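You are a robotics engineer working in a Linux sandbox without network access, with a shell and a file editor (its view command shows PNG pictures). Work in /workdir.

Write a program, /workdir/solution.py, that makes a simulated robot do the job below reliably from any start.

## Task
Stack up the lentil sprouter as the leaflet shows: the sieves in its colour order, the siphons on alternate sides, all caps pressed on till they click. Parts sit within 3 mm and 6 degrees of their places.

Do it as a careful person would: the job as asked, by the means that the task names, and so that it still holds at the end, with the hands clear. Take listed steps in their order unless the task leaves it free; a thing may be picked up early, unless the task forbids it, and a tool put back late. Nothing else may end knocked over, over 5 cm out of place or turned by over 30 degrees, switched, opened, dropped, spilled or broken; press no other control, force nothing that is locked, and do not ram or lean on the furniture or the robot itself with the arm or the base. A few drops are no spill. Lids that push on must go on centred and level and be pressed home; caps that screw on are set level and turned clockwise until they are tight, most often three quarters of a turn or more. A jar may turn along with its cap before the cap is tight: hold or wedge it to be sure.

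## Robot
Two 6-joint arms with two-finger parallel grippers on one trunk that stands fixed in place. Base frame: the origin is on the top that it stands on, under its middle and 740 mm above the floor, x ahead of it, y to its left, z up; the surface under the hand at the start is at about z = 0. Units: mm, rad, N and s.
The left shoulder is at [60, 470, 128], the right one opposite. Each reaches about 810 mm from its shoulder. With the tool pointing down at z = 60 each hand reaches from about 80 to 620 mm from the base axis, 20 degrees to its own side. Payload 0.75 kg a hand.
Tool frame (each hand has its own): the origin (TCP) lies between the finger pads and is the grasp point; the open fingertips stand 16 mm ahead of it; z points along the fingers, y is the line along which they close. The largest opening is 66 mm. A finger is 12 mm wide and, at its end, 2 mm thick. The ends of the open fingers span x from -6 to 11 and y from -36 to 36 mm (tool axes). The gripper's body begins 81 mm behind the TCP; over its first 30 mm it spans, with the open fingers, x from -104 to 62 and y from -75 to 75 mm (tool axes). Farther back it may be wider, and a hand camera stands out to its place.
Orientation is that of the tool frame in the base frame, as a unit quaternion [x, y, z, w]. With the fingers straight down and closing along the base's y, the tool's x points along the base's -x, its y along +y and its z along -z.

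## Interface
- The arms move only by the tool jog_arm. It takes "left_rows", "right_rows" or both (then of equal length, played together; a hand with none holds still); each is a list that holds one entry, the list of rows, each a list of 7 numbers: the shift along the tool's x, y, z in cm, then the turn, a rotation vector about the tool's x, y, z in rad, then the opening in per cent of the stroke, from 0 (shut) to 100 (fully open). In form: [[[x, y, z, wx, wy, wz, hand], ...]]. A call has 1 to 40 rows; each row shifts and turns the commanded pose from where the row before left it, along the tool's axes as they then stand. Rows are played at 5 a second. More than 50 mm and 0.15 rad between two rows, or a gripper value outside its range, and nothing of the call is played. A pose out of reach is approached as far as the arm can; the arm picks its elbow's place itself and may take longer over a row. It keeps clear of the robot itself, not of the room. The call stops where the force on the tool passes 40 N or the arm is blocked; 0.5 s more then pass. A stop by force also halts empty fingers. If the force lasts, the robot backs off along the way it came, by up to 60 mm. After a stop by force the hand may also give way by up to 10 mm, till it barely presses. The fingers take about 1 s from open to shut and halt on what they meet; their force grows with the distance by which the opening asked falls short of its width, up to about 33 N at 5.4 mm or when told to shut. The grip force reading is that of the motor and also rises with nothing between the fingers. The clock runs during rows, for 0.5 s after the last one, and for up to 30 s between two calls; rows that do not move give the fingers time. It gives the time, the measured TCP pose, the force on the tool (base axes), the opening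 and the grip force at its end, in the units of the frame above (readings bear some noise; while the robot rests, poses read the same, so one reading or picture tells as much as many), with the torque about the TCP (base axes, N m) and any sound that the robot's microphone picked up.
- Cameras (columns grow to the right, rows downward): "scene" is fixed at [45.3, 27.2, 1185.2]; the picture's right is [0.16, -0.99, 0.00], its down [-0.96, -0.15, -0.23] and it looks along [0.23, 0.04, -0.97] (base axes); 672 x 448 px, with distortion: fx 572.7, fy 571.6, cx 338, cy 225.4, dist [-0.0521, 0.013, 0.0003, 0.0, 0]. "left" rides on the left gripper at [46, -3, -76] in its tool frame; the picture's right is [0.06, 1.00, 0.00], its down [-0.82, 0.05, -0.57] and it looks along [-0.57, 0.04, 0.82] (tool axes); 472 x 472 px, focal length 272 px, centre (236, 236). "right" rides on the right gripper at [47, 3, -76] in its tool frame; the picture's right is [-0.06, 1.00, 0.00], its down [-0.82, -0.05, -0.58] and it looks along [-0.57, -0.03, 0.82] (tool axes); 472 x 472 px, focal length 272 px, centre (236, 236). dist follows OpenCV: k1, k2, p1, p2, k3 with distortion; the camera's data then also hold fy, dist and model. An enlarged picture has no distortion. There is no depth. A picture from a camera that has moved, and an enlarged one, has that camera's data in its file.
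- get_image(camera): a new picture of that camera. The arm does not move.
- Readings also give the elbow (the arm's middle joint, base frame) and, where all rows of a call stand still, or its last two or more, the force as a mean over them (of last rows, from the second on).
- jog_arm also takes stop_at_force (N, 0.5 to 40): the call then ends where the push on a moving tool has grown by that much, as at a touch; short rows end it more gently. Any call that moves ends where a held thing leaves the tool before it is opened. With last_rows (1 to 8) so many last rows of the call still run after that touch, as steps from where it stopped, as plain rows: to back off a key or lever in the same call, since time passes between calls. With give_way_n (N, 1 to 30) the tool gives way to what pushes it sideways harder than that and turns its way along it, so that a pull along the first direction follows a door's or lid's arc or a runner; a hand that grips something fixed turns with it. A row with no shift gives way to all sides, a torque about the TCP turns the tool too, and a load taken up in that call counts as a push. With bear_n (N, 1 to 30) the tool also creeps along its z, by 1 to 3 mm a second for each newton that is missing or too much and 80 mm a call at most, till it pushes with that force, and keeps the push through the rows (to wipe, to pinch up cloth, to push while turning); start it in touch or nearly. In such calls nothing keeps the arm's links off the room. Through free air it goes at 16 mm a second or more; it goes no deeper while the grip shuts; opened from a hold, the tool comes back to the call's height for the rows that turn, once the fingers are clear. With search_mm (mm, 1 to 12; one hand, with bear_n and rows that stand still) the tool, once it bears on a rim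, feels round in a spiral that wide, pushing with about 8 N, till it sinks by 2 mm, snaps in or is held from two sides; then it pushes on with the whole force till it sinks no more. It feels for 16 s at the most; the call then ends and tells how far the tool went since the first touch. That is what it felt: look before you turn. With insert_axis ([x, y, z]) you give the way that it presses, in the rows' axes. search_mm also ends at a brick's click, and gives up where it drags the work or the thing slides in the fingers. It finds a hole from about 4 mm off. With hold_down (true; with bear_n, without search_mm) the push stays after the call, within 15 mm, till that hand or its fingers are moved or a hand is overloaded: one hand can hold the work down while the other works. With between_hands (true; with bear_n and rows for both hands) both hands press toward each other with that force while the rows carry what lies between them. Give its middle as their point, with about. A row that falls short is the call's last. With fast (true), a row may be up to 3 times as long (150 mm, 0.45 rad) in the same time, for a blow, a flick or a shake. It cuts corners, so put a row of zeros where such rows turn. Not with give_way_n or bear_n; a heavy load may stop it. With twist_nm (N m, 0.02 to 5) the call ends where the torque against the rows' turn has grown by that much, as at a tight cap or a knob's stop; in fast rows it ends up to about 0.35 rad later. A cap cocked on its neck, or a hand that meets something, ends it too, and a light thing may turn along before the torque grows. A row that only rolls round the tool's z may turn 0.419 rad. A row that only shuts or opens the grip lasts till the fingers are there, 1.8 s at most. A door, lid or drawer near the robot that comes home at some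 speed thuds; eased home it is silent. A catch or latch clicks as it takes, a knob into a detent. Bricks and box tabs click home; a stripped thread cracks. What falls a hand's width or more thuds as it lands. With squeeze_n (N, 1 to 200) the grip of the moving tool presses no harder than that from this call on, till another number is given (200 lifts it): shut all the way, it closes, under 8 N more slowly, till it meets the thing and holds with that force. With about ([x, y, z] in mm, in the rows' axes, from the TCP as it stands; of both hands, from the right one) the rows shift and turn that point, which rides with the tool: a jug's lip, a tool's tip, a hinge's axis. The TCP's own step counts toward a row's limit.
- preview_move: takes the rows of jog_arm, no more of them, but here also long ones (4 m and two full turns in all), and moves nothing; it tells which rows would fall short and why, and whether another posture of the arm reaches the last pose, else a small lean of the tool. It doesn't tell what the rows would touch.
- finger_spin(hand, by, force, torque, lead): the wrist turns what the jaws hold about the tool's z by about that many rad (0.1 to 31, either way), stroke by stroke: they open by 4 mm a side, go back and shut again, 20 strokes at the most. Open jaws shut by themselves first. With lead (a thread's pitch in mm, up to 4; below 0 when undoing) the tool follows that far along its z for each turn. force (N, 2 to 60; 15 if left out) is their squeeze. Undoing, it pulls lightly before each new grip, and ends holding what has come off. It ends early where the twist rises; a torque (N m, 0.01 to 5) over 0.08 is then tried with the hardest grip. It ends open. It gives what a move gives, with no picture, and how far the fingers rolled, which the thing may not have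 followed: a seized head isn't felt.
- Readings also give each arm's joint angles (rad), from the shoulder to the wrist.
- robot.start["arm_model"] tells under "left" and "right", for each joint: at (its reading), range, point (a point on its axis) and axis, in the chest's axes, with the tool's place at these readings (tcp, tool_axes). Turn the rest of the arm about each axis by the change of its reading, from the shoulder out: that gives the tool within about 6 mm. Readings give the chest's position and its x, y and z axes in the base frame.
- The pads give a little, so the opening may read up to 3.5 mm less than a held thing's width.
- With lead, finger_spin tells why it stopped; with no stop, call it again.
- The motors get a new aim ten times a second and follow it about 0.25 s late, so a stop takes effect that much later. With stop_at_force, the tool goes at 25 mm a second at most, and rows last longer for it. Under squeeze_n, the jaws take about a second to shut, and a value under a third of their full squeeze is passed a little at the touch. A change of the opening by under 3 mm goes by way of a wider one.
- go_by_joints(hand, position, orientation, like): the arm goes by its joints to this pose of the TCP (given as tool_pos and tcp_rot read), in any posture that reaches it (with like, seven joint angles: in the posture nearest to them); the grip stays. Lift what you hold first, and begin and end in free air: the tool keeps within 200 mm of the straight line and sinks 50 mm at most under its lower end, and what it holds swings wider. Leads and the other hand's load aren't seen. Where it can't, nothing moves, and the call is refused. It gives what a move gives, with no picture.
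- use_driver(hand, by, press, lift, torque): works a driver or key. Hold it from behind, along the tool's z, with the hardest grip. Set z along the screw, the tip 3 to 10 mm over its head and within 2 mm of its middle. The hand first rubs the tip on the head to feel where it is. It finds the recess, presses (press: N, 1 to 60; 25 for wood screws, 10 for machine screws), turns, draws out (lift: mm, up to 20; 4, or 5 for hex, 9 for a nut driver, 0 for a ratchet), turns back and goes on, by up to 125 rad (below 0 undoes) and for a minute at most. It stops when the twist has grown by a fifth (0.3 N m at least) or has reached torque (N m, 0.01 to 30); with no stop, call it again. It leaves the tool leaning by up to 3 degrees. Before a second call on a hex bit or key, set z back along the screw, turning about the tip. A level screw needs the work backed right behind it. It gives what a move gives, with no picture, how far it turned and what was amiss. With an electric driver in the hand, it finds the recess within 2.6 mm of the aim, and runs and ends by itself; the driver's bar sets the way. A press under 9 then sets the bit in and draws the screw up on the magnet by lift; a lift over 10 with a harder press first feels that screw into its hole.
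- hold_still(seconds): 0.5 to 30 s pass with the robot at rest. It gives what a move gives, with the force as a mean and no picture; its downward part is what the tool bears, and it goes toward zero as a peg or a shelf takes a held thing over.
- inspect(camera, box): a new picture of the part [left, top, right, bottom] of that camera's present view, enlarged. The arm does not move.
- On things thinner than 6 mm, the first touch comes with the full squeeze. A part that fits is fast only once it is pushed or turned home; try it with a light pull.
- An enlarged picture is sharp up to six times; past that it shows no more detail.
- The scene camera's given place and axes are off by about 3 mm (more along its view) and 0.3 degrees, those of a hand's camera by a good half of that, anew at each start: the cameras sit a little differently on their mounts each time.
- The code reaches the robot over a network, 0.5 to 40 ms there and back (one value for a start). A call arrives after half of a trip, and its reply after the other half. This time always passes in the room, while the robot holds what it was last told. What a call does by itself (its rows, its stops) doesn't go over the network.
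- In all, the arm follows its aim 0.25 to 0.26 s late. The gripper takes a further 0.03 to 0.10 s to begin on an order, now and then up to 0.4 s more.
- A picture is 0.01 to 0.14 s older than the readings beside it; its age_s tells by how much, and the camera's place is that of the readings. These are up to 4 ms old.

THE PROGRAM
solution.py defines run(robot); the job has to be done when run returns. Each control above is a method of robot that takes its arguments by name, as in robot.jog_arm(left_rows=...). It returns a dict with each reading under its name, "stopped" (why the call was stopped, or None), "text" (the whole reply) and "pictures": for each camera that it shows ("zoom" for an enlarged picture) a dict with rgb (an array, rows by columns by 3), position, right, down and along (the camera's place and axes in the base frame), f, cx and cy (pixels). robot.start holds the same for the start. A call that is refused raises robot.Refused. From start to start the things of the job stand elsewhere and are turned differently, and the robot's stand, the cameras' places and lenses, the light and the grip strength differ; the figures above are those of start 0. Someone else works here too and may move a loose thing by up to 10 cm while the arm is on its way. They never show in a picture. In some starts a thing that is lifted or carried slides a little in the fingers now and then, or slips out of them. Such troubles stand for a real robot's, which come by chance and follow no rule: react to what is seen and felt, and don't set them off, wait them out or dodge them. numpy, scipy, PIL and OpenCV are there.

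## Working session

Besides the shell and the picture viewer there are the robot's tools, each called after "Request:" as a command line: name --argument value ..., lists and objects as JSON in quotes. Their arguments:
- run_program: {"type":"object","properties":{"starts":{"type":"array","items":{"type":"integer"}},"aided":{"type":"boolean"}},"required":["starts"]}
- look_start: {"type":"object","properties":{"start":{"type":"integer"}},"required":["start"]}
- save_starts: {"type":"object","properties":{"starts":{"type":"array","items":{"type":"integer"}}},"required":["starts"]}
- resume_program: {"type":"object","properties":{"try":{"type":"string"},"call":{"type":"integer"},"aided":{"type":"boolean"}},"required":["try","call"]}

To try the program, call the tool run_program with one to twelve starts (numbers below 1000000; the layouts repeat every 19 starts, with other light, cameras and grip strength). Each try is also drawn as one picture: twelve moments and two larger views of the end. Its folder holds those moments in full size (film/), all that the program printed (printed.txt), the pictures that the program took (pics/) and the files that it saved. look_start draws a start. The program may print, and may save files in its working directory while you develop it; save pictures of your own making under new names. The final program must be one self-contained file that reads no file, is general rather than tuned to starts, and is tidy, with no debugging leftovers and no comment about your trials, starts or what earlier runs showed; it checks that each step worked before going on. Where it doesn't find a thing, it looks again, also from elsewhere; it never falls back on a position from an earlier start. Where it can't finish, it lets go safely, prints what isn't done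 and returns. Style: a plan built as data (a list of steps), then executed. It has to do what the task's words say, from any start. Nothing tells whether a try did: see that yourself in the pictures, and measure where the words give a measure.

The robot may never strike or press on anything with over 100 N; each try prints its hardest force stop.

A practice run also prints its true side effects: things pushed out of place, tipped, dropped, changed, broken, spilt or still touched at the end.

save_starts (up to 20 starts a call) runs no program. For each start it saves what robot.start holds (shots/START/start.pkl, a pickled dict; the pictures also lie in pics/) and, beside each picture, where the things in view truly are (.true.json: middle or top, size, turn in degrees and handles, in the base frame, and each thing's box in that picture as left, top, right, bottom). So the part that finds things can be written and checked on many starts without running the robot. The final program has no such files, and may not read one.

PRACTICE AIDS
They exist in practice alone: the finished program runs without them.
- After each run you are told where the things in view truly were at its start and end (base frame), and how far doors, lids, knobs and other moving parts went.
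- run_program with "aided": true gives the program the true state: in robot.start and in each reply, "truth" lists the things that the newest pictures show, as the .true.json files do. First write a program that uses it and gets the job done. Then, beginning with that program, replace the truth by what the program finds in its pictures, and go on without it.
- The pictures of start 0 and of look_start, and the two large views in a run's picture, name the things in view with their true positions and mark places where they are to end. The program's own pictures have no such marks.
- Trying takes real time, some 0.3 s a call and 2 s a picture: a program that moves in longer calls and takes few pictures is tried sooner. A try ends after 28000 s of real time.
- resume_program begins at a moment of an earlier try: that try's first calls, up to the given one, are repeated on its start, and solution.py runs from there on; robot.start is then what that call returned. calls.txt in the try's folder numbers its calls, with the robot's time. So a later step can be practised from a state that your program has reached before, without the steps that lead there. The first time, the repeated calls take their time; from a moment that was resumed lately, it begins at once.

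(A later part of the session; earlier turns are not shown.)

View /workdir/view/a.jpg

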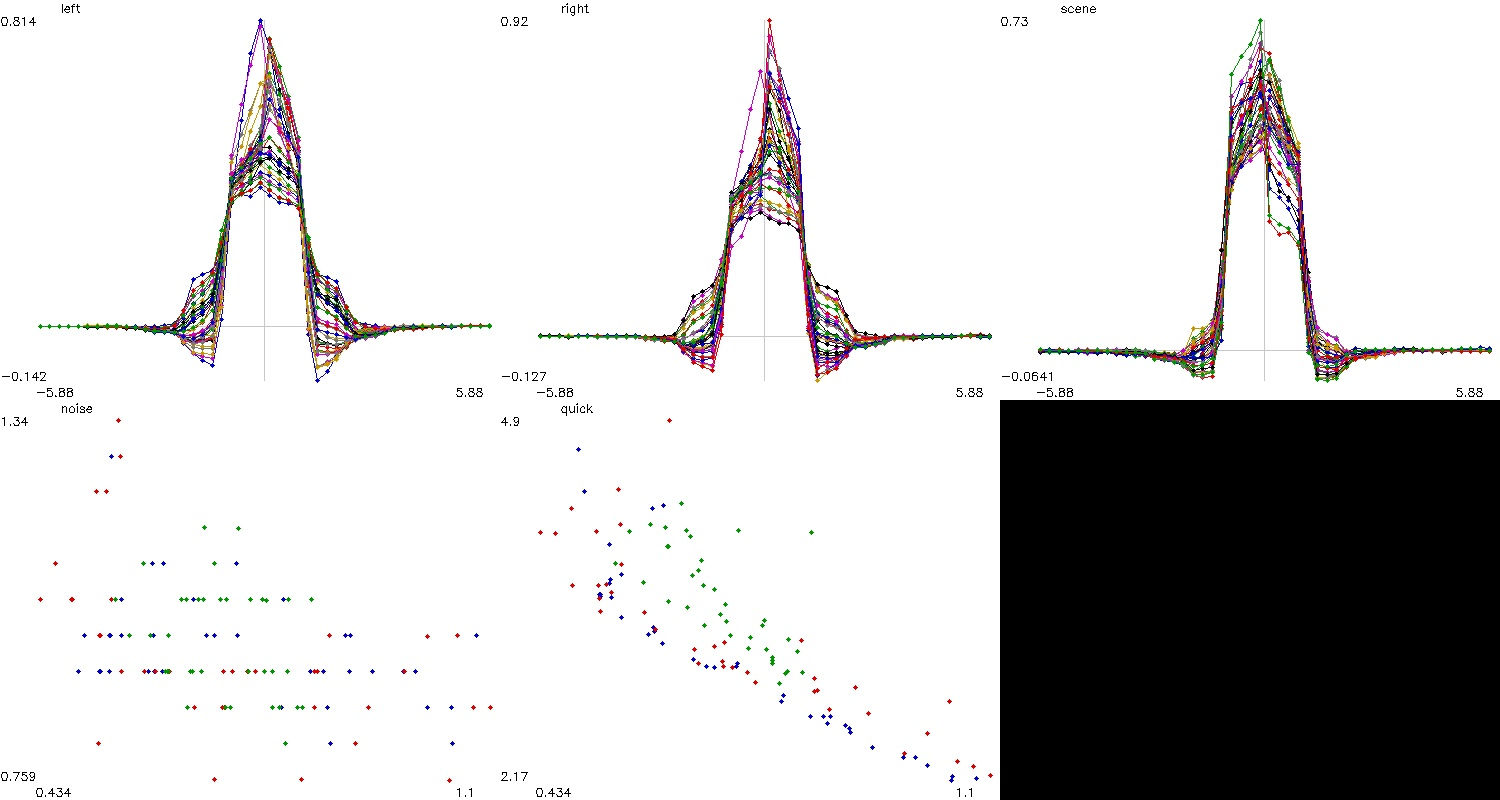

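```bash
cd /workdir && ls && ls dev src && wc -l src/* && cat src/a_geom.py src/b_shape.py
```

```text
all.py
dev
pics
runs
shots
solution.py
src
start0
v0353_l_take.jpg
v0355_l_take.jpg
v0357_l_take.jpg
v0362_r_base.jpg
v0365_r_nobase.jpg
view
dev:
007_start3.pkl
008_start10.pkl
b1.py
c1.py
c2.py
d1.py
d2.py
d3.py
d4.py
e1.py
e2.py
e3.py
e4.py
e5.py
e6.py
ed.py
errs.py
finger.py
finger2.py
k7.py
k8.py
k9.py
kin1.py
kin2.py
kin3.py
kin4.py
kin5.py
kin6.py
l1.py
l2.py
laya.pkl
layb.pkl
layx.pkl
layy.pkl
leaf0.py
lib0.py
main.py
mk.sh
mock.py
mont.py
p1.py
play.py
plot.py
rec.py
regress.py
rp.py
s1.py
s2.py
s3.py
shapefit.py
stiff.py
sum.py
tile.py
tr.sh
truepose.py
vw.py

src:
a_geom.py
b_shape.py
c_fit.py
d_arm.py
e_belief.py
f_cell.py
g_plan.py
h_skills.py
i_job.py
   92 src/a_geom.py
  170 src/b_shape.py
  257 src/c_fit.py
  232 src/d_arm.py
   83 src/e_belief.py
  257 src/f_cell.py
  240 src/g_plan.py
  316 src/h_skills.py
  260 src/i_job.py
 1907 total
import itertools
from dataclasses import dataclass
from functools import cache

import cv2
import numpy as np
from scipy.linalg import block_diag
from scipy.spatial.transform import Rotation

# ---------------------------------------------------------------- poses (mm, rad)

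UP = np.array([0.0, 0.0, 1.0])
DEG = np.pi / 180
norm = np.linalg.norm
inv = np.linalg.inv


def rot(vector):
    return cv2.Rodrigues(np.asarray(vector, float))[0]


def rotvec(matrix):
    return Rotation.from_matrix(matrix[:3, :3]).as_rotvec()


def pose(place=(0, 0, 0), turn=None):
    result = np.eye(4)
    result[:3, 3] = place
    if turn is not None:
        result[:3, :3] = turn
    return result


def flat(x, y, z=0.0, yaw=0.0):
    return pose((x, y, z), rot(UP * yaw))


def shifted(frame, by):
    return pose(by) @ frame


def apply(frame, points):
    return np.asarray(points, float) @ frame[:3, :3].T + frame[:3, 3]


def yaw_of(frame):
    return np.arctan2(frame[1, 0], frame[0, 0])


def tilt_of(frame):
    return np.arccos(np.clip(frame[2, 2], -1, 1))


def wrap(angle, period=2 * np.pi):
    return (angle + period / 2) % period - period / 2


def unit(vectors):
    return vectors / np.maximum(norm(vectors, axis=-1, keepdims=True), 1e-9)


def nudged(frame, step):
    """The frame shifted by step[:3] and turned about its own origin by step[3:]."""
    return pose(frame[:3, 3] + step[:3], rot(step[3:]) @ frame[:3, :3])


def offset(frame, origin):
    """The step that nudges origin onto frame."""
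    return np.r_[frame[:3, 3] - origin[:3, 3], rotvec(frame[:3, :3] @ origin[:3, :3].T)]


def skew(v):
    return np.array([[0, -v[2], v[1]], [v[2], 0, -v[0]], [-v[1], v[0], 0.0]])


def lever(arm):
    """Carries a small step of a rigid body to a point that lies arm further on."""
    result = np.eye(6)
    result[:3, 3:] = -skew(arm)
    return result


def spread(shift, turn):
    """A covariance of small steps from standard deviations, each one number or three."""
    return np.diag(np.r_[np.ones(3) * shift, np.ones(3) * turn] ** 2)


def twice(turn):
    """Turns both halves of a small step into other axes."""
    return np.kron(np.eye(2), turn[:3, :3])


# ---------------------------------------------------------------- shapes of the parts

class Solid:
    """A convex profile of (radius, height) points swept round a rectangle or a point."""

    def __init__(self, profile, core=(0, 0), x=0.0):
        self.profile = np.array(profile, float)
        self.core = np.array(core, float)
        self.centre = np.array([x, 0.0])
        sides = unit(np.roll(self.profile, -1, 0) - self.profile)
        self.normals = np.c_[sides[:, 1], -sides[:, 0]]
        self.limits = (self.normals * self.profile).sum(1)
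        self.rings = [np.vstack(columns) for columns in zip(*[
            self.ring(i) for i, (radius, _) in enumerate(self.profile) if radius > FILLED])]

    def ring(self, index):
        """Points along one edge, their tangents and the normals of the two faces there."""
        radius, height = self.profile[index]
        places, outward = [], []
        for quarter, signs in enumerate(QUARTERS):
            out = np.array([np.cos(quarter * np.pi / 2), np.sin(quarter * np.pi / 2)])
            reach = self.core[1 - quarter % 2] + min(radius, 0)
            for along in spaced(-reach, reach, 2.5):
                places.append(out * (self.core + radius) + along * np.array([-out[1], out[0]]))
                outward.append(out)
            for angle in spaced(0, np.pi / 2, 1.5 / max(radius, 0.1)) + quarter * np.pi / 2:
                outward.append(np.array([np.cos(angle), np.sin(angle)]))
                places.append(self.core * signs + radius * outward[-1])
        outward, ones = np.array(outward), np.ones(len(places))
        faces = [np.c_[outward * n[0], ones * n[1]] for n in self.normals[[index - 1, index]]]
        return (np.c_[places + self.centre, ones * height],
                np.c_[-outward[:, 1], outward[:, 0], 0 * ones], *faces)

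    def outline(self, eye):
        """Points, tangents and outward normals of the contour as seen from eye."""
        points, tangents, before, after = self.rings
        rays = eye - points
        turning = (rays * before).sum(1) * (rays * after).sum(1) < 0
        pieces = [(points[turning], tangents[turning], (before + after)[turning])]
        for low, high, normal in zip(self.profile, np.roll(self.profile, -1, 0), self.normals):
            if abs(normal[0]) < 0.3 or min(low[0], high[0]) <= 0 or norm(high - low) < 2.5:
                continue
            for signs, side in itertools.product(QUARTERS, (1, -1)):
                corner = self.centre + self.core * signs
                toward = eye[:2] - corner
                cosine = (low[0] - normal[1] * (eye[2] - low[1]) / normal[0]) / norm(toward)
                angle = np.arctan2(toward[1], toward[0]) + side * np.arccos(np.clip(cosine, -1, 1))
                out = np.array([np.cos(angle), np.sin(angle)])
                if abs(cosine) < 1 and (out * signs > 0).all():
                    a, b = (np.r_[corner + out * end[0], end[1]] for end in (low, high))
                    shares = spaced(0, 1, 1.5 / norm(b - a))[:, None]
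                    pieces.append((a + shares * (b - a), unit(b - a) + 0 * shares,
                                   np.r_[out * normal[0], normal[1]] + 0 * shares))
        return [np.vstack(columns) for columns in zip(*pieces)]

    def distance(self, points):
        """About how far points lie outside the solid; below zero inside."""
        dx = np.abs(points[..., 0] - self.centre[0]) - self.core[0]
        dy = np.abs(points[..., 1]) - self.core[1]
        radius = np.hypot(np.maximum(dx, 0), np.maximum(dy, 0)) + np.minimum(np.maximum(dx, dy), 0)
        return np.max([radius * n[0] + points[..., 2] * n[1] - limit
                       for n, limit in zip(self.normals, self.limits)], axis=0)

    def hides(self, points, eye, margin):
        """Which points lie behind the solid, grown by margin, as seen from eye."""
        rays = unit(eye - points)
        rays[np.abs(rays) < 1e-6] = 1e-6
        wide = self.core + self.profile[:, 0].max()
        low = np.r_[self.centre - wide, self.profile[:, 1].min()] - max(margin, 0)
        high = np.r_[self.centre + wide, self.profile[:, 1].max()] + max(margin, 0)
        a, b = (low - points) / rays, (high - points) / rays
        enter, leave = np.maximum(np.minimum(a, b).max(1), 0), np.maximum(a, b).min(1)
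        crossing = np.flatnonzero(leave > enter)
        lengths = np.linspace(enter[crossing], leave[crossing], 32)[..., None]
        hidden = np.zeros(len(points), bool)
        hidden[crossing] = (self.distance(points[crossing] + lengths * rays[crossing]) < margin).any(0)
        return hidden


QUARTERS = np.array([(1, 1), (-1, 1), (-1, -1), (1, -1)])
FILLED = -100.0


def spaced(low, high, step):
    count = int(round((high - low) / step))
    return low + (np.arange(count) + 0.5) * (high - low) / max(count, 1)


def block(length, width, corner, bottom, top, bevel=0.0, wall=None, x=0.0):
    """A box with round corners; with wall, only a frame of that thickness."""
    inner = FILLED if wall is None else corner - wall
    profile = [(inner, bottom), (corner, bottom), (corner, top - bevel)]
    profile += [(corner - bevel, top)] if bevel else []
    profile += [(inner + bevel, top), (inner, top - bevel)] if wall and bevel else [(inner, top)]
    return Solid(profile, (length / 2 - corner, width / 2 - corner), x)


def post(width, bottom, top, bevel=0.0, wall=None, x=0.0):
    return block(width, width, width / 2, bottom, top, bevel, wall, x)


# Each colour's hue, as log(red / green) and log(blue / green), and the way in which its
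# red, green and blue differ from those of the table.
COLOURS = {"white": ((0.08, -0.12), (-0.45, 0.2, 1)), "red": ((1.1, -0.35), (0.6, -1, -0.3)),
           "green": ((-0.25, -0.42), (-1, 1, 0.2)), "blue": ((-0.2, 0.3), (-1, 0, 1)),
           "orange": ((0.55, -0.62), (1, 0.3, -0.3)), "purple": ((0.33, 0.33), (-0.3, -0.5, 1)),
           "yellow": ((0.17, -0.88), (0.3, 1, -0.3))}


def hue_of(rgb):
    logs = np.log(rgb + 10)
    return logs[..., ::2] - logs[..., 1:2]


def colour_of(rgb):
    return min(COLOURS, key=lambda colour: norm(hue_of(rgb) - COLOURS[colour][0]))


@dataclass(eq=False)
class Shape:
    name: str
    colour: str
    solids: list            # what stands out from the background
    marks: list = ()        # details that show by their shading alone
    milky: list = ()        # what hardly shows but hides what lies behind it
    clear: list = ()        # what neither shows nor hides
    period: float = 0.0     # the turn after which its outline is the same; 0 if round
    ways: int = 18          # in how many turns about its axis it may be fitted
    level: float = 0.0      # the height of its outline as seen from above

    def __post_init__(self):
        self.tint = unit(np.array(COLOURS[self.colour][1], float))
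        self.opaque = [*self.solids, *self.marks]
        self.screens = [*self.opaque, *self.milky]
        whole = [*self.screens, *self.clear]
        self.hull = np.array([[*s.centre, *s.core, *s.profile.min(0), *s.profile.max(0)] for s in whole])
        self.skin = np.vstack([s.rings[0][::min(7, len(s.rings[0]) // 16)] for s in whole])
        self.girth = (self.hull[:, 3] + self.hull[:, 6]).max()
        self.turns = [flat(0, 0, 0, 2 * np.pi * k / self.ways) for k in range(self.ways)]


RIM, FOOT, FLOOR = 40.0, 7.0, 7.2
SIPHON_X, SIPHON_TOP, BED_X = 42.0, 20.2, -17.6
LID_TOP, HANDLE_X, COLLAR_X, COLLAR_TOP, VENT_X, VENT_TOP = 11.6, 4.9, -35.9, 20.4, 40.1, 20.0
FUNNEL_NECK, FUNNEL_TIP = 31.7, 42.4

PAN = Shape("drip pan", "green",
            [block(123, 88, 2.5, 10.8, RIM, 1.1, 3.9), block(140, 104.7, 12, 0, 10.8)],
            period=np.pi, ways=1, level=8)
TRAY = Shape("tray", "white", [block(120.2, 85.2, 8.6, 36.3, RIM, 0.2, 3.04)],
             [block(2.4, 75.4, 1, FLOOR, 14.5, 0.6, x=23.3), post(7.7, FLOOR, SIPHON_TOP, 1, x=SIPHON_X)],
             [block(113, 78, 5, 0, FLOOR)], [block(120, 85, 8, FOOT, RIM, wall=3)],
             period=np.pi, ways=1, level=39)
LID = Shape("lid", "green", [block(120, 84.9, 2, FOOT, LID_TOP, 1.8), block(112.5, 78.3, 4.2, 0, FOOT)],
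            [post(21.7, LID_TOP, COLLAR_TOP, 0.8, 4.6, x=COLLAR_X),
             post(7.7, LID_TOP, VENT_TOP, 1, x=VENT_X),
             block(13.3, 35.2, 4, LID_TOP, 29.3, 2.2, x=HANDLE_X)],
            period=np.pi, ways=1, level=8)
FUNNEL = Shape("funnel", "white",
               [Solid([(FILLED, 0), (25, 0), (25, 15.2), (9.8, FUNNEL_NECK), (FILLED, FUNNEL_NECK)])],
               [post(12, FUNNEL_NECK, FUNNEL_TIP, 1)], level=10)
CAP = Shape("siphon cap", "red", [post(15, 0, 18.2, 1.5)], level=9)
VENT = Shape("vent cap", "white", [post(21.4, 0, 14.9, 2)], level=7)
LEAFLET = Shape("leaflet", "white", [block(420, 297, 1, -2, 0)], clear=[block(420, 297, 1, -40, 0)])
SIEVES = {colour: Shape(colour + " sieve", colour, [block(76, 76, 5.7, 0, 5)],
                        [post(11.8, 5, 18.4, 0.8)], period=np.pi / 2, ways=2, level=3)
          for colour in ("blue", "green", "orange", "purple", "yellow")}
PARTS = {PAN: 1, TRAY: 5, LID: 1, **dict.fromkeys(SIEVES.values(), 1), FUNNEL: 1, VENT: 1, CAP: 5}
```

```bash
cd /workdir && cat src/c_fit.py src/d_arm.py
```

```text
# ---------------------------------------------------------------- fitting shapes to a picture

class View:
    """A picture without distortion, and the camera that took it."""

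    def __init__(self, picture, lens):
        self.rgb = picture["rgb"].astype(np.float32)
        self.focal = picture["f"]
        self.centre = np.array([picture["cx"], picture["cy"]]) - 0.5
        self.lens = lens
        self.camera = lens.frame
        self.blocked = np.zeros(self.rgb.shape[:2], np.uint8)
        self.balls = np.zeros((0, 4))

    @property
    def eye(self):
        return self.camera[:3, 3]

    def local(self, points):
        return (points - self.eye) @ self.camera[:3, :3]

    def pixels(self, points):
        local = self.local(points)
        return self.centre + self.focal * local[..., :2] / np.maximum(local[..., 2:], 1.0)

    def scale(self, point):
        """Pixels to a millimetre at that point."""
        return self.focal / max(self.local(point)[2], 60.0)

    def shows(self, pixels, border=2):
        size = np.array(self.blocked.shape[::-1])
        whole = np.clip(np.round(pixels), 0, size - 1).astype(int)
        inside = ((pixels >= border) & (pixels <= size - 1 - border)).all(-1)
        return inside & (self.blocked[whole[..., 1], whole[..., 0]] == 0)

    def sees(self, points, covers=()):
        """Which points are in the picture, with neither an arm nor a cover before them."""
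        seen = self.shows(self.pixels(points)) & ~behind_balls(self.balls, points, self.eye)
        seen[seen] = ~hidden_by(covers, points[seen], self.eye, 1.0)
        return seen


def behind_balls(balls, points, eye):
    rays, centres = points - eye, balls[:, :3] - eye
    along = unit(rays) @ centres.T
    return (((centres ** 2).sum(1) - along ** 2 < balls[:, 3] ** 2)
            & (along < norm(rays, axis=1)[:, None]) & (along > 0)).any(1)


def camera_of(picture):
    axes = np.array([picture[name] for name in ("right", "down", "along")]).T
    return pose(picture["position"], Rotation.from_matrix(axes).as_matrix())


def sample(image, pixels):
    """Values of image between its pixels; pixels is rows x columns x 2."""
    return cv2.remap(image, pixels.astype(np.float32), None, cv2.INTER_LINEAR,
                     borderMode=cv2.BORDER_REPLICATE)


def hidden_by(bodies, points, eye, margin):
    hidden = np.zeros(len(points), bool)
    for solids, frame in bodies:
        back = inv(frame)
        for solid in solids:
            hidden |= solid.hides(apply(back, points), apply(back, eye), margin)
    return hidden


def silhouette(view, shape, frame):
    """The outline of a shape and of its marks: points, normals in the picture and tints."""
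    eye = apply(inv(frame), view.eye)
    pieces = [solid.outline(eye) for solid in shape.opaque]
    points, tangents, outward = (np.vstack(columns) @ frame[:3, :3].T for columns in zip(*pieces))
    points += frame[:3, 3]
    tinted = np.arange(len(points)) < sum(len(piece[0]) for piece in pieces[:len(shape.solids)])
    pixels = view.pixels(points)
    normals = unit(view.pixels(points + 0.1 * tangents) - pixels)[:, ::-1] * (1, -1)
    normals *= np.sign((normals * (view.pixels(points + 0.1 * outward) - pixels)).sum(1))[:, None]
    behind = points + unit(outward) * 0.7 + 200 * unit(points - view.eye)
    facing, outer = ~hidden_by([(shape.opaque, frame)], np.r_[points, behind],
                               view.eye, -0.15).reshape(2, -1)
    tinted &= outer
    return points[facing], normals[facing], np.outer(tinted[facing], shape.tint)


def contour(view, shape, frame, covers=()):
    """The visible part of the silhouette, and its share of the whole."""
    points, normals, tints = silhouette(view, shape, frame)
    seen = view.sees(points, covers)
    return points[seen], normals[seen], tints[seen], seen.mean()


def edges_across(view, pixels, normals, tints, reach):
    """The strongest colour steps on each normal: their distances (pixels) and merits (0 to 1)."""
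    steps = np.arange(-np.ceil(reach) - 1.5, np.ceil(reach) + 2, 0.5)
    lines = pixels[:, None] + steps[:, None] * normals[:, None]
    sideways = (normals[:, ::-1] * (1, -1))[:, None]
    colours = sum(sample(view.rgb, lines + k * sideways) for k in (-1.2, 0, 1.2)) / 3
    change = (colours[:, :-3] - colours[:, 3:]) / (
        (colours[:, :-3] + colours[:, 3:]).mean(2, keepdims=True) / 2 + 25)
    change = 1.8 * change - 0.8 * change.mean(2, keepdims=True)
    size = norm(change, axis=2)
    left, middle, right = size[:, :-2], size[:, 1:-1], size[:, 2:]
    peak = (middle >= left) & (middle > right) & (middle > 0.05) & view.shows(lines[:, 2:-3], 1)
    agrees = (change[:, 1:-1] * tints[:, None]).sum(2) / (middle + 1e-6)
    merits = peak * middle / (middle + 0.2) * np.clip(0.55 + 2 * agrees, 0.15, 1)
    places = steps[2:-3] + 0.25 + 0.25 * (left - right) / np.minimum(left + right - 2 * middle, -1e-6)
    best = np.argsort(-merits, axis=1)[:, :5]
    merits = np.take_along_axis(merits, best, 1)
    return np.where(merits > 0, np.take_along_axis(places, best, 1), 0), merits


def edge_rates(view, points, normals, origin):
    """How far each outline point moves along its normal (pixels) as its body is nudged."""
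    local = view.local(points)
    slope = np.c_[normals, -(normals * local[:, :2]).sum(1) / local[:, 2]] * view.focal / local[:, 2:]
    slope = slope @ view.camera[:3, :3].T
    return np.c_[slope, np.cross(points - origin, slope)]


WORTH = 40.0        # how many independent points a long outline is worth
SWELL = 0.7


@dataclass
class Fit:
    pose: np.ndarray
    support: float = 0.0        # share of the visible outline that lies on an edge
    detail: float = 0.0         # how strongly the marks show
    share: float = 0.0          # share of the outline that is visible
    colour: np.ndarray = None
    information: np.ndarray = None
    pull: np.ndarray = None


def fit(view, shape, guess, doubt, covers, start, reach):
    """Moves a shape from start until its outline lies on edges.

    guess and its covariance doubt hold the result in place where the picture does not. Blur may
    swell or shrink the whole outline, so that is fitted too, as a seventh unknown.
    """
    frame, scale = start, view.scale(start[:3, 3])
    finest = max(0.7, 0.22 * scale)
    stiffness = block_diag(inv(doubt), (SWELL * finest) ** -2)
    for widths in np.geomspace(max(reach * 0.6, finest), finest, 12).reshape(3, 4):
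        points, normals, tints, share = contour(view, shape, frame, covers)
        pixels, tinted = view.pixels(points), tints.any(1)
        if tinted.sum() < 6:
            return Fit(frame)
        places, merits = edges_across(view, pixels, normals, tints, 2 * widths[0] + 1)
        rates = np.c_[edge_rates(view, points, normals, frame[:3, 3]), tinted]
        strayed, step, rows = np.r_[offset(frame, guess), 0], np.zeros(7), np.arange(len(points))
        for width in np.repeat(widths, 2):
            misses = places - (rates @ step)[:, None]
            likely = merits * np.exp(-0.5 * (misses / width) ** 2)
            chosen = likely.argmax(1)
            weights = likely[rows, chosen] / (width * finest) * WORTH / (len(points) + 2 * WORTH)
            information = rates.T @ (rates * weights[:, None])
            step = np.linalg.solve(information + stiffness,
                                   rates.T @ (weights * places[rows, chosen]) - stiffness @ strayed)
        frame = nudged(frame, step[:6])
    information -= np.outer(information[6], information[6]) / (information + stiffness)[6, 6]
    matched = likely.max(1)
    inside = sample(view.rgb, (pixels - 1.5 * scale * normals)[None, tinted])[0]
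    return Fit(frame, np.minimum(matched[tinted] / 0.4, 1).mean(),
               matched[~tinted].sum() / ((~tinted).sum() + 10), share, np.median(inside, 0),
               information[:6, :6], (stiffness @ (strayed + step))[:6])


def slopes(rgb, tint, blur):
    """The directions in which a picture loses that tint; clear edges all count alike."""
    likeness = np.log(rgb + 25) @ (1.8 * tint - 0.8 * tint.mean()).astype(np.float32)
    slope = -np.dstack(np.gradient(cv2.GaussianBlur(likeness, (0, 0), blur))[::-1])
    return slope / (norm(slope, axis=2, keepdims=True) + np.float32(0.07 / blur))


def starts_near(view, shape, guess, doubt, covers):
    """The likeliest poses on a grid that spans the doubt, and the grid's pitch in pixels."""
    points, normals, tints, _ = contour(view, shape, guess, covers)
    picked = np.flatnonzero(tints.any(1))
    picked = picked[::len(picked) // 70 + 1]
    if len(picked) < 6:
        return [], 0.0
    points, normals = points[picked], normals[picked]
    root = np.linalg.cholesky(doubt)
    _, sizes, ways = np.linalg.svd(edge_rates(view, points, normals, guess[:3, 3]) @ root)
    sizes *= np.sqrt(2 / len(points))
    if sizes[0] < 1.5:
        return [guess], 1 + 2 * sizes[0]
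    pitch = max(2.0, np.prod(sizes[:3] + 1) ** (1 / 3) / 4)
    grid = np.array(list(itertools.product(*[
        np.arange(-int(3.5 * size / pitch), int(3.5 * size / pitch) + 1) * pitch / size
        for size in sizes[:3]])))
    steps = grid @ ways[:3] @ root.T
    turns = Rotation.from_rotvec(steps[:, 3:]).as_matrix().transpose(0, 2, 1)
    pixels = view.pixels((points - guess[:3, 3]) @ turns + (guess[:3, 3] + steps[:, :3])[:, None])
    scores = (sample(slopes(view.rgb, shape.tint, 0.6 * pitch), pixels) * normals).sum(2).mean(1)
    scores -= 0.004 * (grid ** 2).sum(1)
    starts = []
    while len(starts) < 3 and scores.max() > 0.05:
        best = scores.argmax()
        starts.append(nudged(guess, steps[best]))
        scores[scores < 0.6 * scores[best]] = 0
        scores[norm((grid - grid[best]) * sizes[:3], axis=1) < 2.2 * pitch] = 0
    return starts, 2 * pitch + sizes[3]


def locate(view, shape, guess, doubt, covers=()):
    starts, reach = starts_near(view, shape, guess, doubt, covers)
    return max((fit(view, shape, guess, doubt, covers, start, reach) for start in starts),
               key=lambda result: result.support, default=Fit(guess))


def from_above(view, level, cell=1.5):
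    """The picture redrawn as a map of the plane at that height; None if it shows no table."""
    (near, far), (right, left) = TABLE
    grid = np.dstack(np.meshgrid(np.arange(near, far, cell), np.arange(left, right, -cell), [level]))
    pixels = view.pixels(grid)
    shown = view.shows(pixels)
    if shown.sum() < 2000 or view.eye[2] < level + 60:
        return None
    part = np.ix_(*[np.arange(kept.min(), kept.max() + 1) for kept in np.nonzero(shown)])
    cx, cy = (view.eye - grid[part][0, 0])[:2] * (1, -1) / cell + 0.5
    picture = dict(rgb=sample(view.rgb, pixels[part]), f=(view.eye[2] - level) / cell, cx=cx, cy=cy)
    plan = View(picture, view.lens)
    plan.camera, plan.blocked = pose(view.eye, np.diag([1, -1, -1])), ~shown[part]
    return plan, grid[part]


def likely_places(view, shape, most, height):
    """Level poses at that height where the picture looks like this shape, the best first."""
    mapped = from_above(view, height + shape.level)
    if mapped is None:
        return []
    plan, grid = mapped
    middle = grid[~plan.blocked].mean(0)
    half = int(1.3 * norm(shape.skin, axis=1).max() * plan.scale(middle)) + 3
    slope = slopes(plan.rgb, shape.tint, 1.5) * ~plan.blocked[..., None]
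    slope = cv2.copyMakeBorder(slope, half, half, half, half, cv2.BORDER_CONSTANT)
    yaws, scores = np.arange(0, max(shape.period, DEG), 5 * DEG), []
    for yaw in yaws:
        points, normals, tints = silhouette(plan, shape, flat(*middle[:2], height, yaw))
        pixels = plan.pixels(points) - plan.pixels(middle) + 0.7 * normals
        columns, rows = np.clip(np.round(pixels).astype(int).T + half, 0, 2 * half)
        stencil = np.zeros((2 * half + 1, 2 * half + 1, 2), np.float32)
        np.add.at(stencil, (rows, columns), normals * tints.any(1)[:, None] / tints.any(1).sum())
        scores.append(cv2.matchTemplate(slope, stencil, cv2.TM_CCORR))
    best, places = np.max(scores, axis=0), []
    while len(places) < most and best.max() > 0.2:
        row, column = np.unravel_index(best.argmax(), best.shape)
        yaw = yaws[np.argmax([score[row, column] for score in scores])]
        places.append(flat(*grid[row, column, :2], height, yaw))
        cv2.circle(best, (int(column), int(row)), half // 3 + 2, 0, -1)
    return places


# ---------------------------------------------------------------- the arms

AXES = np.array([(0, 0, 1), (0, 1, 0), (0, 1, 0), (0, 0, 1), (0, 1, 0), (0, 0, 1)], float)
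LINKS = np.array([(0, 0, 0), (59.55, 0, 300), (0, 0, 200), (0, 0, 100), (0, 0, 104.8), (0, 0, 95)])
LOWEST = np.array([-2.9, -1.2, 0.36, -2.9, 0.25, -2.9])
HIGHEST = np.array([2.9, 1.17, 2.75, 2.9, 2.12, 2.9])
DOWN = np.diag([-1.0, 1.0, -1.0, 1.0])
STROKE = 66.0
TABLE = ((20, 720), (-600, 720))

# What is unknown of an arm: its joints' zeros, their bending under load, where its base
# stands, and a remainder at the tool that changes from place to place.
ZEROS, BENDING, BASE, SLACK = slice(0, 6), slice(6, 12), slice(12, 15), slice(15, 21)
SLACK_DOUBT = spread(0.8, 0.25 * DEG)
ARM_DOUBT = block_diag(spread(np.array([1.5, 1, 1]) * DEG, np.array([3.5, 2.5, 2.5]) * DEG),
                       spread(0.05 * DEG, 0.4 * DEG), np.diag([6, 6, 4]) ** 2, SLACK_DOUBT)


def chain(joints):
    """The tool's pose and the joints' places and axes, all from the shoulder."""
    turn, place, places, axes = np.eye(3), np.zeros(3), [], []
    for axis, link, angle in zip(AXES, LINKS, joints):
        places.append(place)
        axes.append(turn @ axis)
        turn = turn @ rot(axis * angle)
        place = place + turn @ link
    return pose(place, turn), np.array(places), np.array(axes)


def unchain(tool):
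    """Joint angles for a tool pose; beyond reach the elbow comes out straight."""
    x, y, z = tool[:3, 3] - LINKS[4:, 2].sum() * tool[:3, 2]
    upper, fore, kink = norm(LINKS[1]), LINKS[2:4, 2].sum(), np.arctan2(*LINKS[1, ::2])
    cosine = (x * x + y * y + z * z - upper ** 2 - fore ** 2) / (2 * upper * fore)
    elbow = np.arccos(np.clip(cosine, -1, 1))
    waist = np.arctan2(y, x)
    raised = np.arctan2(np.hypot(x, y), z) - np.arctan2(np.sin(elbow), upper / fore + np.cos(elbow))
    wrist = (rot(UP * waist) @ rot(AXES[1] * (raised + elbow))).T @ tool[:3, :3]
    return np.array([waist, raised - kink, elbow + kink, np.arctan2(wrist[1, 2], wrist[0, 2]),
                     tilt_of(wrist), np.arctan2(wrist[2, 1], -wrist[2, 0])])


def loads(joints):
    """The hand's weight as a torque on each joint, in hand weights times 100 mm."""
    _, places, axes = chain(joints)
    arms = places[5] - places
    return (axes[:, 1] * arms[:, 0] - axes[:, 0] * arms[:, 1]) / 100


def sag_and_friction(joints):
    """How far each joint hangs from its aim, and how far to either side of that it sticks."""
    load = loads(joints)
    return (load * (0, 4.9, 2, 8, 3, 0) / 1000,
            ((2, 4.5, 3, 2, 3, 2.5) + abs(load) * (0, 3.2, 1, 2, 1, 0)) / 1000)


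@cache
def hand_balls(gap):
    """Balls (centre and radius, in the tool's frame) that fill the fingers and the hand."""
    balls = [(x, side * (gap / 2 + y), 15 - back, radius)
             for side in (1, -1) for back in (0, 5, 11, 19, 29, 42)
             for radius in [0.9 + 0.17 * back]
             for x, y in ((-1.9 - 0.36 * back + radius, radius),
                          (8 + 0.19 * back - radius, 1.6 + 0.48 * back - radius))]
    balls += [(x, side * (gap / 2 + y), z, 19) for side in (1, -1)
              for x, y, z in ((-15, 15, -52), (5, 22, -52), (-12, 26, -80), (8, 26, -80))]
    balls += [(0, y, -115, 34) for y in (-40, 0, 40)]
    balls += [(40, 0, -98, 22), (-50, 0, -125, 25), (-80, 0, -112, 33), (0, 0, -160, 40)]
    return np.array(balls)


FINGER = np.array([(8.6, -0.4, 16.4), (8.6, 2.4, 16.4), (-2.8, -0.4, 16.4), (-30, -0.4, -55),
                   (19, 22, -40), (29, 50, -55), (-45, 50, -55)])


class Arm:
    """One arm: its readings, the pose that it is told, and the errors of its model."""

    def __init__(self, cell, name, side):
        self.cell, self.name, self.side = cell, name, side
        self.shoulder = np.array([60.0, 470.0 * side, 128.0])
        self.errors = np.zeros(len(ARM_DOUBT))
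        self.slot = cell.belief.enrol(self, ARM_DOUBT)
        self.opening = self.gap = STROKE
        self.load = self.grasp = None
        start = cell.robot.start
        self.joints = self.told(self.tool_in(start))
        self.lose_step()
        self.mount = inv(self.tool_in(start)) @ camera_of(start["pictures"][name])
        self.lens = Body(cell.belief, self.mount, spread(1.8, 0.25 * DEG), self)

    @property
    def other(self):
        return next(arm for arm in self.cell.arms if arm is not self)

    def tool_in(self, reply):
        return pose(reply[self.name + "_tool_pos"],
                    Rotation.from_quat(reply[self.name + "_tcp_rot"]).as_matrix())

    def told(self, tool):
        """The joint angles that the robot itself links with a tool pose."""
        return unchain(shifted(tool, -self.shoulder))

    def nominal(self, joints):
        return shifted(chain(joints)[0], self.shoulder)

    def tool_at(self, joints):
        """Where the tool truly is at these readings."""
        bent = joints + self.errors[ZEROS] + self.errors[BENDING] * loads(joints)
        return nudged(shifted(self.nominal(bent), self.errors[BASE]), self.errors[SLACK])

    def joints_for(self, tool):
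        """The readings at which the tool truly has this pose."""
        bent = self.told(shifted(nudged(tool, -self.errors[SLACK]), -self.errors[BASE]))
        joints = bent - self.errors[ZEROS]
        return joints - self.errors[BENDING] * loads(joints)

    @property
    def frame(self):
        return self.tool_at(self.joints)

    def rates(self):
        tool, places, axes = chain(self.joints + self.errors[ZEROS])
        by_joint = np.vstack([np.cross(axes, tool[:3, 3] - places).T, axes.T])
        rates = np.zeros((6, len(self.cell.belief.doubt)))
        rates[:, self.slot] = np.c_[by_joint, by_joint * loads(self.joints), np.eye(6, 3), np.eye(6)]
        return rates

    def correct(self, step):
        self.errors += step

    def note(self, tool):
        """Takes in a reading of the tool's pose."""
        joints = self.told(tool)
        way = norm((joints - self.joints) * (400, 400, 300, 200, 200, 100))
        kept = np.exp(-way / 2000 - (way / 200) ** 2)
        self.errors[SLACK] *= kept
        self.cell.belief.fade(self.slot[SLACK], kept, SLACK_DOUBT)
        self.joints = joints

    def balls(self, joints, gap):
        """Balls that fill the hand and, after them, the arm."""
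        tool, places, _ = chain(joints + self.errors[ZEROS])
        base = self.shoulder + self.errors[BASE]
        hand = hand_balls(round(gap))
        limbs = base + np.vstack([np.linspace(places[4], places[2], 7),
                                  np.linspace(places[2], places[0], 6)[1:-1]])
        return np.c_[np.vstack([apply(self.tool_at(joints), hand[:, :3]), limbs]),
                     np.r_[hand[:, 3], np.full(len(limbs), 42)]]

    def line(self, *tools):
        """Joint angles along straight lines through these tool poses."""
        path = [self.joints_for(tools[0])]
        for start, end in zip(tools, tools[1:]):
            step = offset(end, start)
            count = int(norm(step * (1, 1, 1, 200, 200, 200)) / 15) + 1
            path += [self.joints_for(nudged(start, step * k / count)) for k in range(1, count + 1)]
        return path

    def aims_along(self, path, pace):
        """One aim a row that takes the joints along path in spite of sag and friction."""
        path = np.array([self.joints, *path])
        path = np.vstack([np.linspace(a, b, 5) for a, b in zip(path, path[1:])])
        tools = [chain(joints)[0] for joints in path]
        steps = np.array([offset(b, a) for a, b in zip(tools, tools[1:])])
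        lengths = np.max([norm(steps[:, :3], axis=1), 300 * norm(steps[:, 3:], axis=1),
                          280 * abs(np.diff(path, axis=0)).max(1)], axis=0)
        marks = np.r_[0, np.cumsum(lengths + 1e-9)]
        speeds = [0.35, 0.7, *np.ones(max(0, int(np.ceil(marks[-1] / pace - 2.2)))), 0.7, 0.35, 0.1]
        lead = self.told(self.aim) - self.joints + sag_and_friction(self.joints)[0]
        aims, last = [self.told(self.aim)], self.joints
        for mark in np.cumsum(speeds) / sum(speeds) * marks[-1]:
            joints = np.array([np.interp(mark, marks, angles) for angles in path.T])
            sag, friction = sag_and_friction(joints)
            stuck = np.clip(lead, -friction - 0.004, friction + 0.004) * np.exp(-30 * abs(joints - last))
            lead = np.clip(lead + 4 * (joints - last),
                           np.minimum(-friction, stuck), np.maximum(friction, stuck))
            step = offset(chain(joints - sag + lead)[0], chain(aims[-1])[0])
            count = 1 + int(max(norm(step[:3]) / 48, norm(step[3:]) / 0.145))
            aims += list(np.linspace(aims[-1], joints - sag + lead, count + 1)[1:])
            last = joints
        return aims[1:]

    def play(self, aims, **options):
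        """Sends joint aims as rows, rounded as the robot rounds them."""
        for first in range(0, len(aims), 40):
            rows = []
            for joints in aims[first:first + 40]:
                step = inv(self.aim) @ self.nominal(joints)
                shift, turn = np.round(step[:3, 3] / 10, 2), np.round(rotvec(step), 4)
                self.aim = self.aim @ pose(10 * shift, rot(turn))
                rows.append([float(v) for v in (*shift, *turn, 100 * self.opening / STROKE)])
            reply = self.cell.call("jog_arm", **{self.name + "_rows": [rows]}, **options)
            if options or reply["stopped"] or any("out of reach" in key for key in reply):
                for arm in self.cell.arms:
                    arm.lose_step()
                if not options:
                    raise Trouble(f"the {self.name} arm stopped short")
        return reply

    def follow(self, path, pace=36.0):
        return self.play(self.aims_along(path, pace))

    def move(self, *tools, pace=12.0):
        return self.follow(self.line(self.frame, *tools)[1:], pace)

    def grip(self, opening):
        rows = int(abs(opening - self.gap) / 12) + 3
        self.opening = opening
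        return self.play([self.told(self.aim)] * rows)

    def lose_step(self):
        """After a stop the robot picks the commanded pose itself; this is a guess at it."""
        self.aim = self.nominal(self.joints - sag_and_friction(self.joints)[0])
        self.in_step = False

    def get_in_step(self):
        """Makes the robot's commanded pose known again; needs free air round the hand."""
        if self.in_step:
            return
        self.lose_step()
        self.cell.call("go_by_joints", hand=self.name, position=self.aim[:3, 3].tolist(),
                       orientation=Rotation.from_matrix(self.aim[:3, :3]).as_quat().tolist())
        self.in_step = True

    def posture(self, bearing, radius, height, lean=0.0, roll=0.0):
        """Joint angles by degrees toward the other arm, reach, height, outward lean and roll."""
        turn = rot(AXES[1] * -lean * DEG) @ DOWN[:3, :3] @ rot(UP * roll * self.side * DEG)
        return unchain(flat(0, 0, 0, -self.side * bearing * DEG)
                       @ pose((radius, 0, height - self.shoulder[2]), turn))
```

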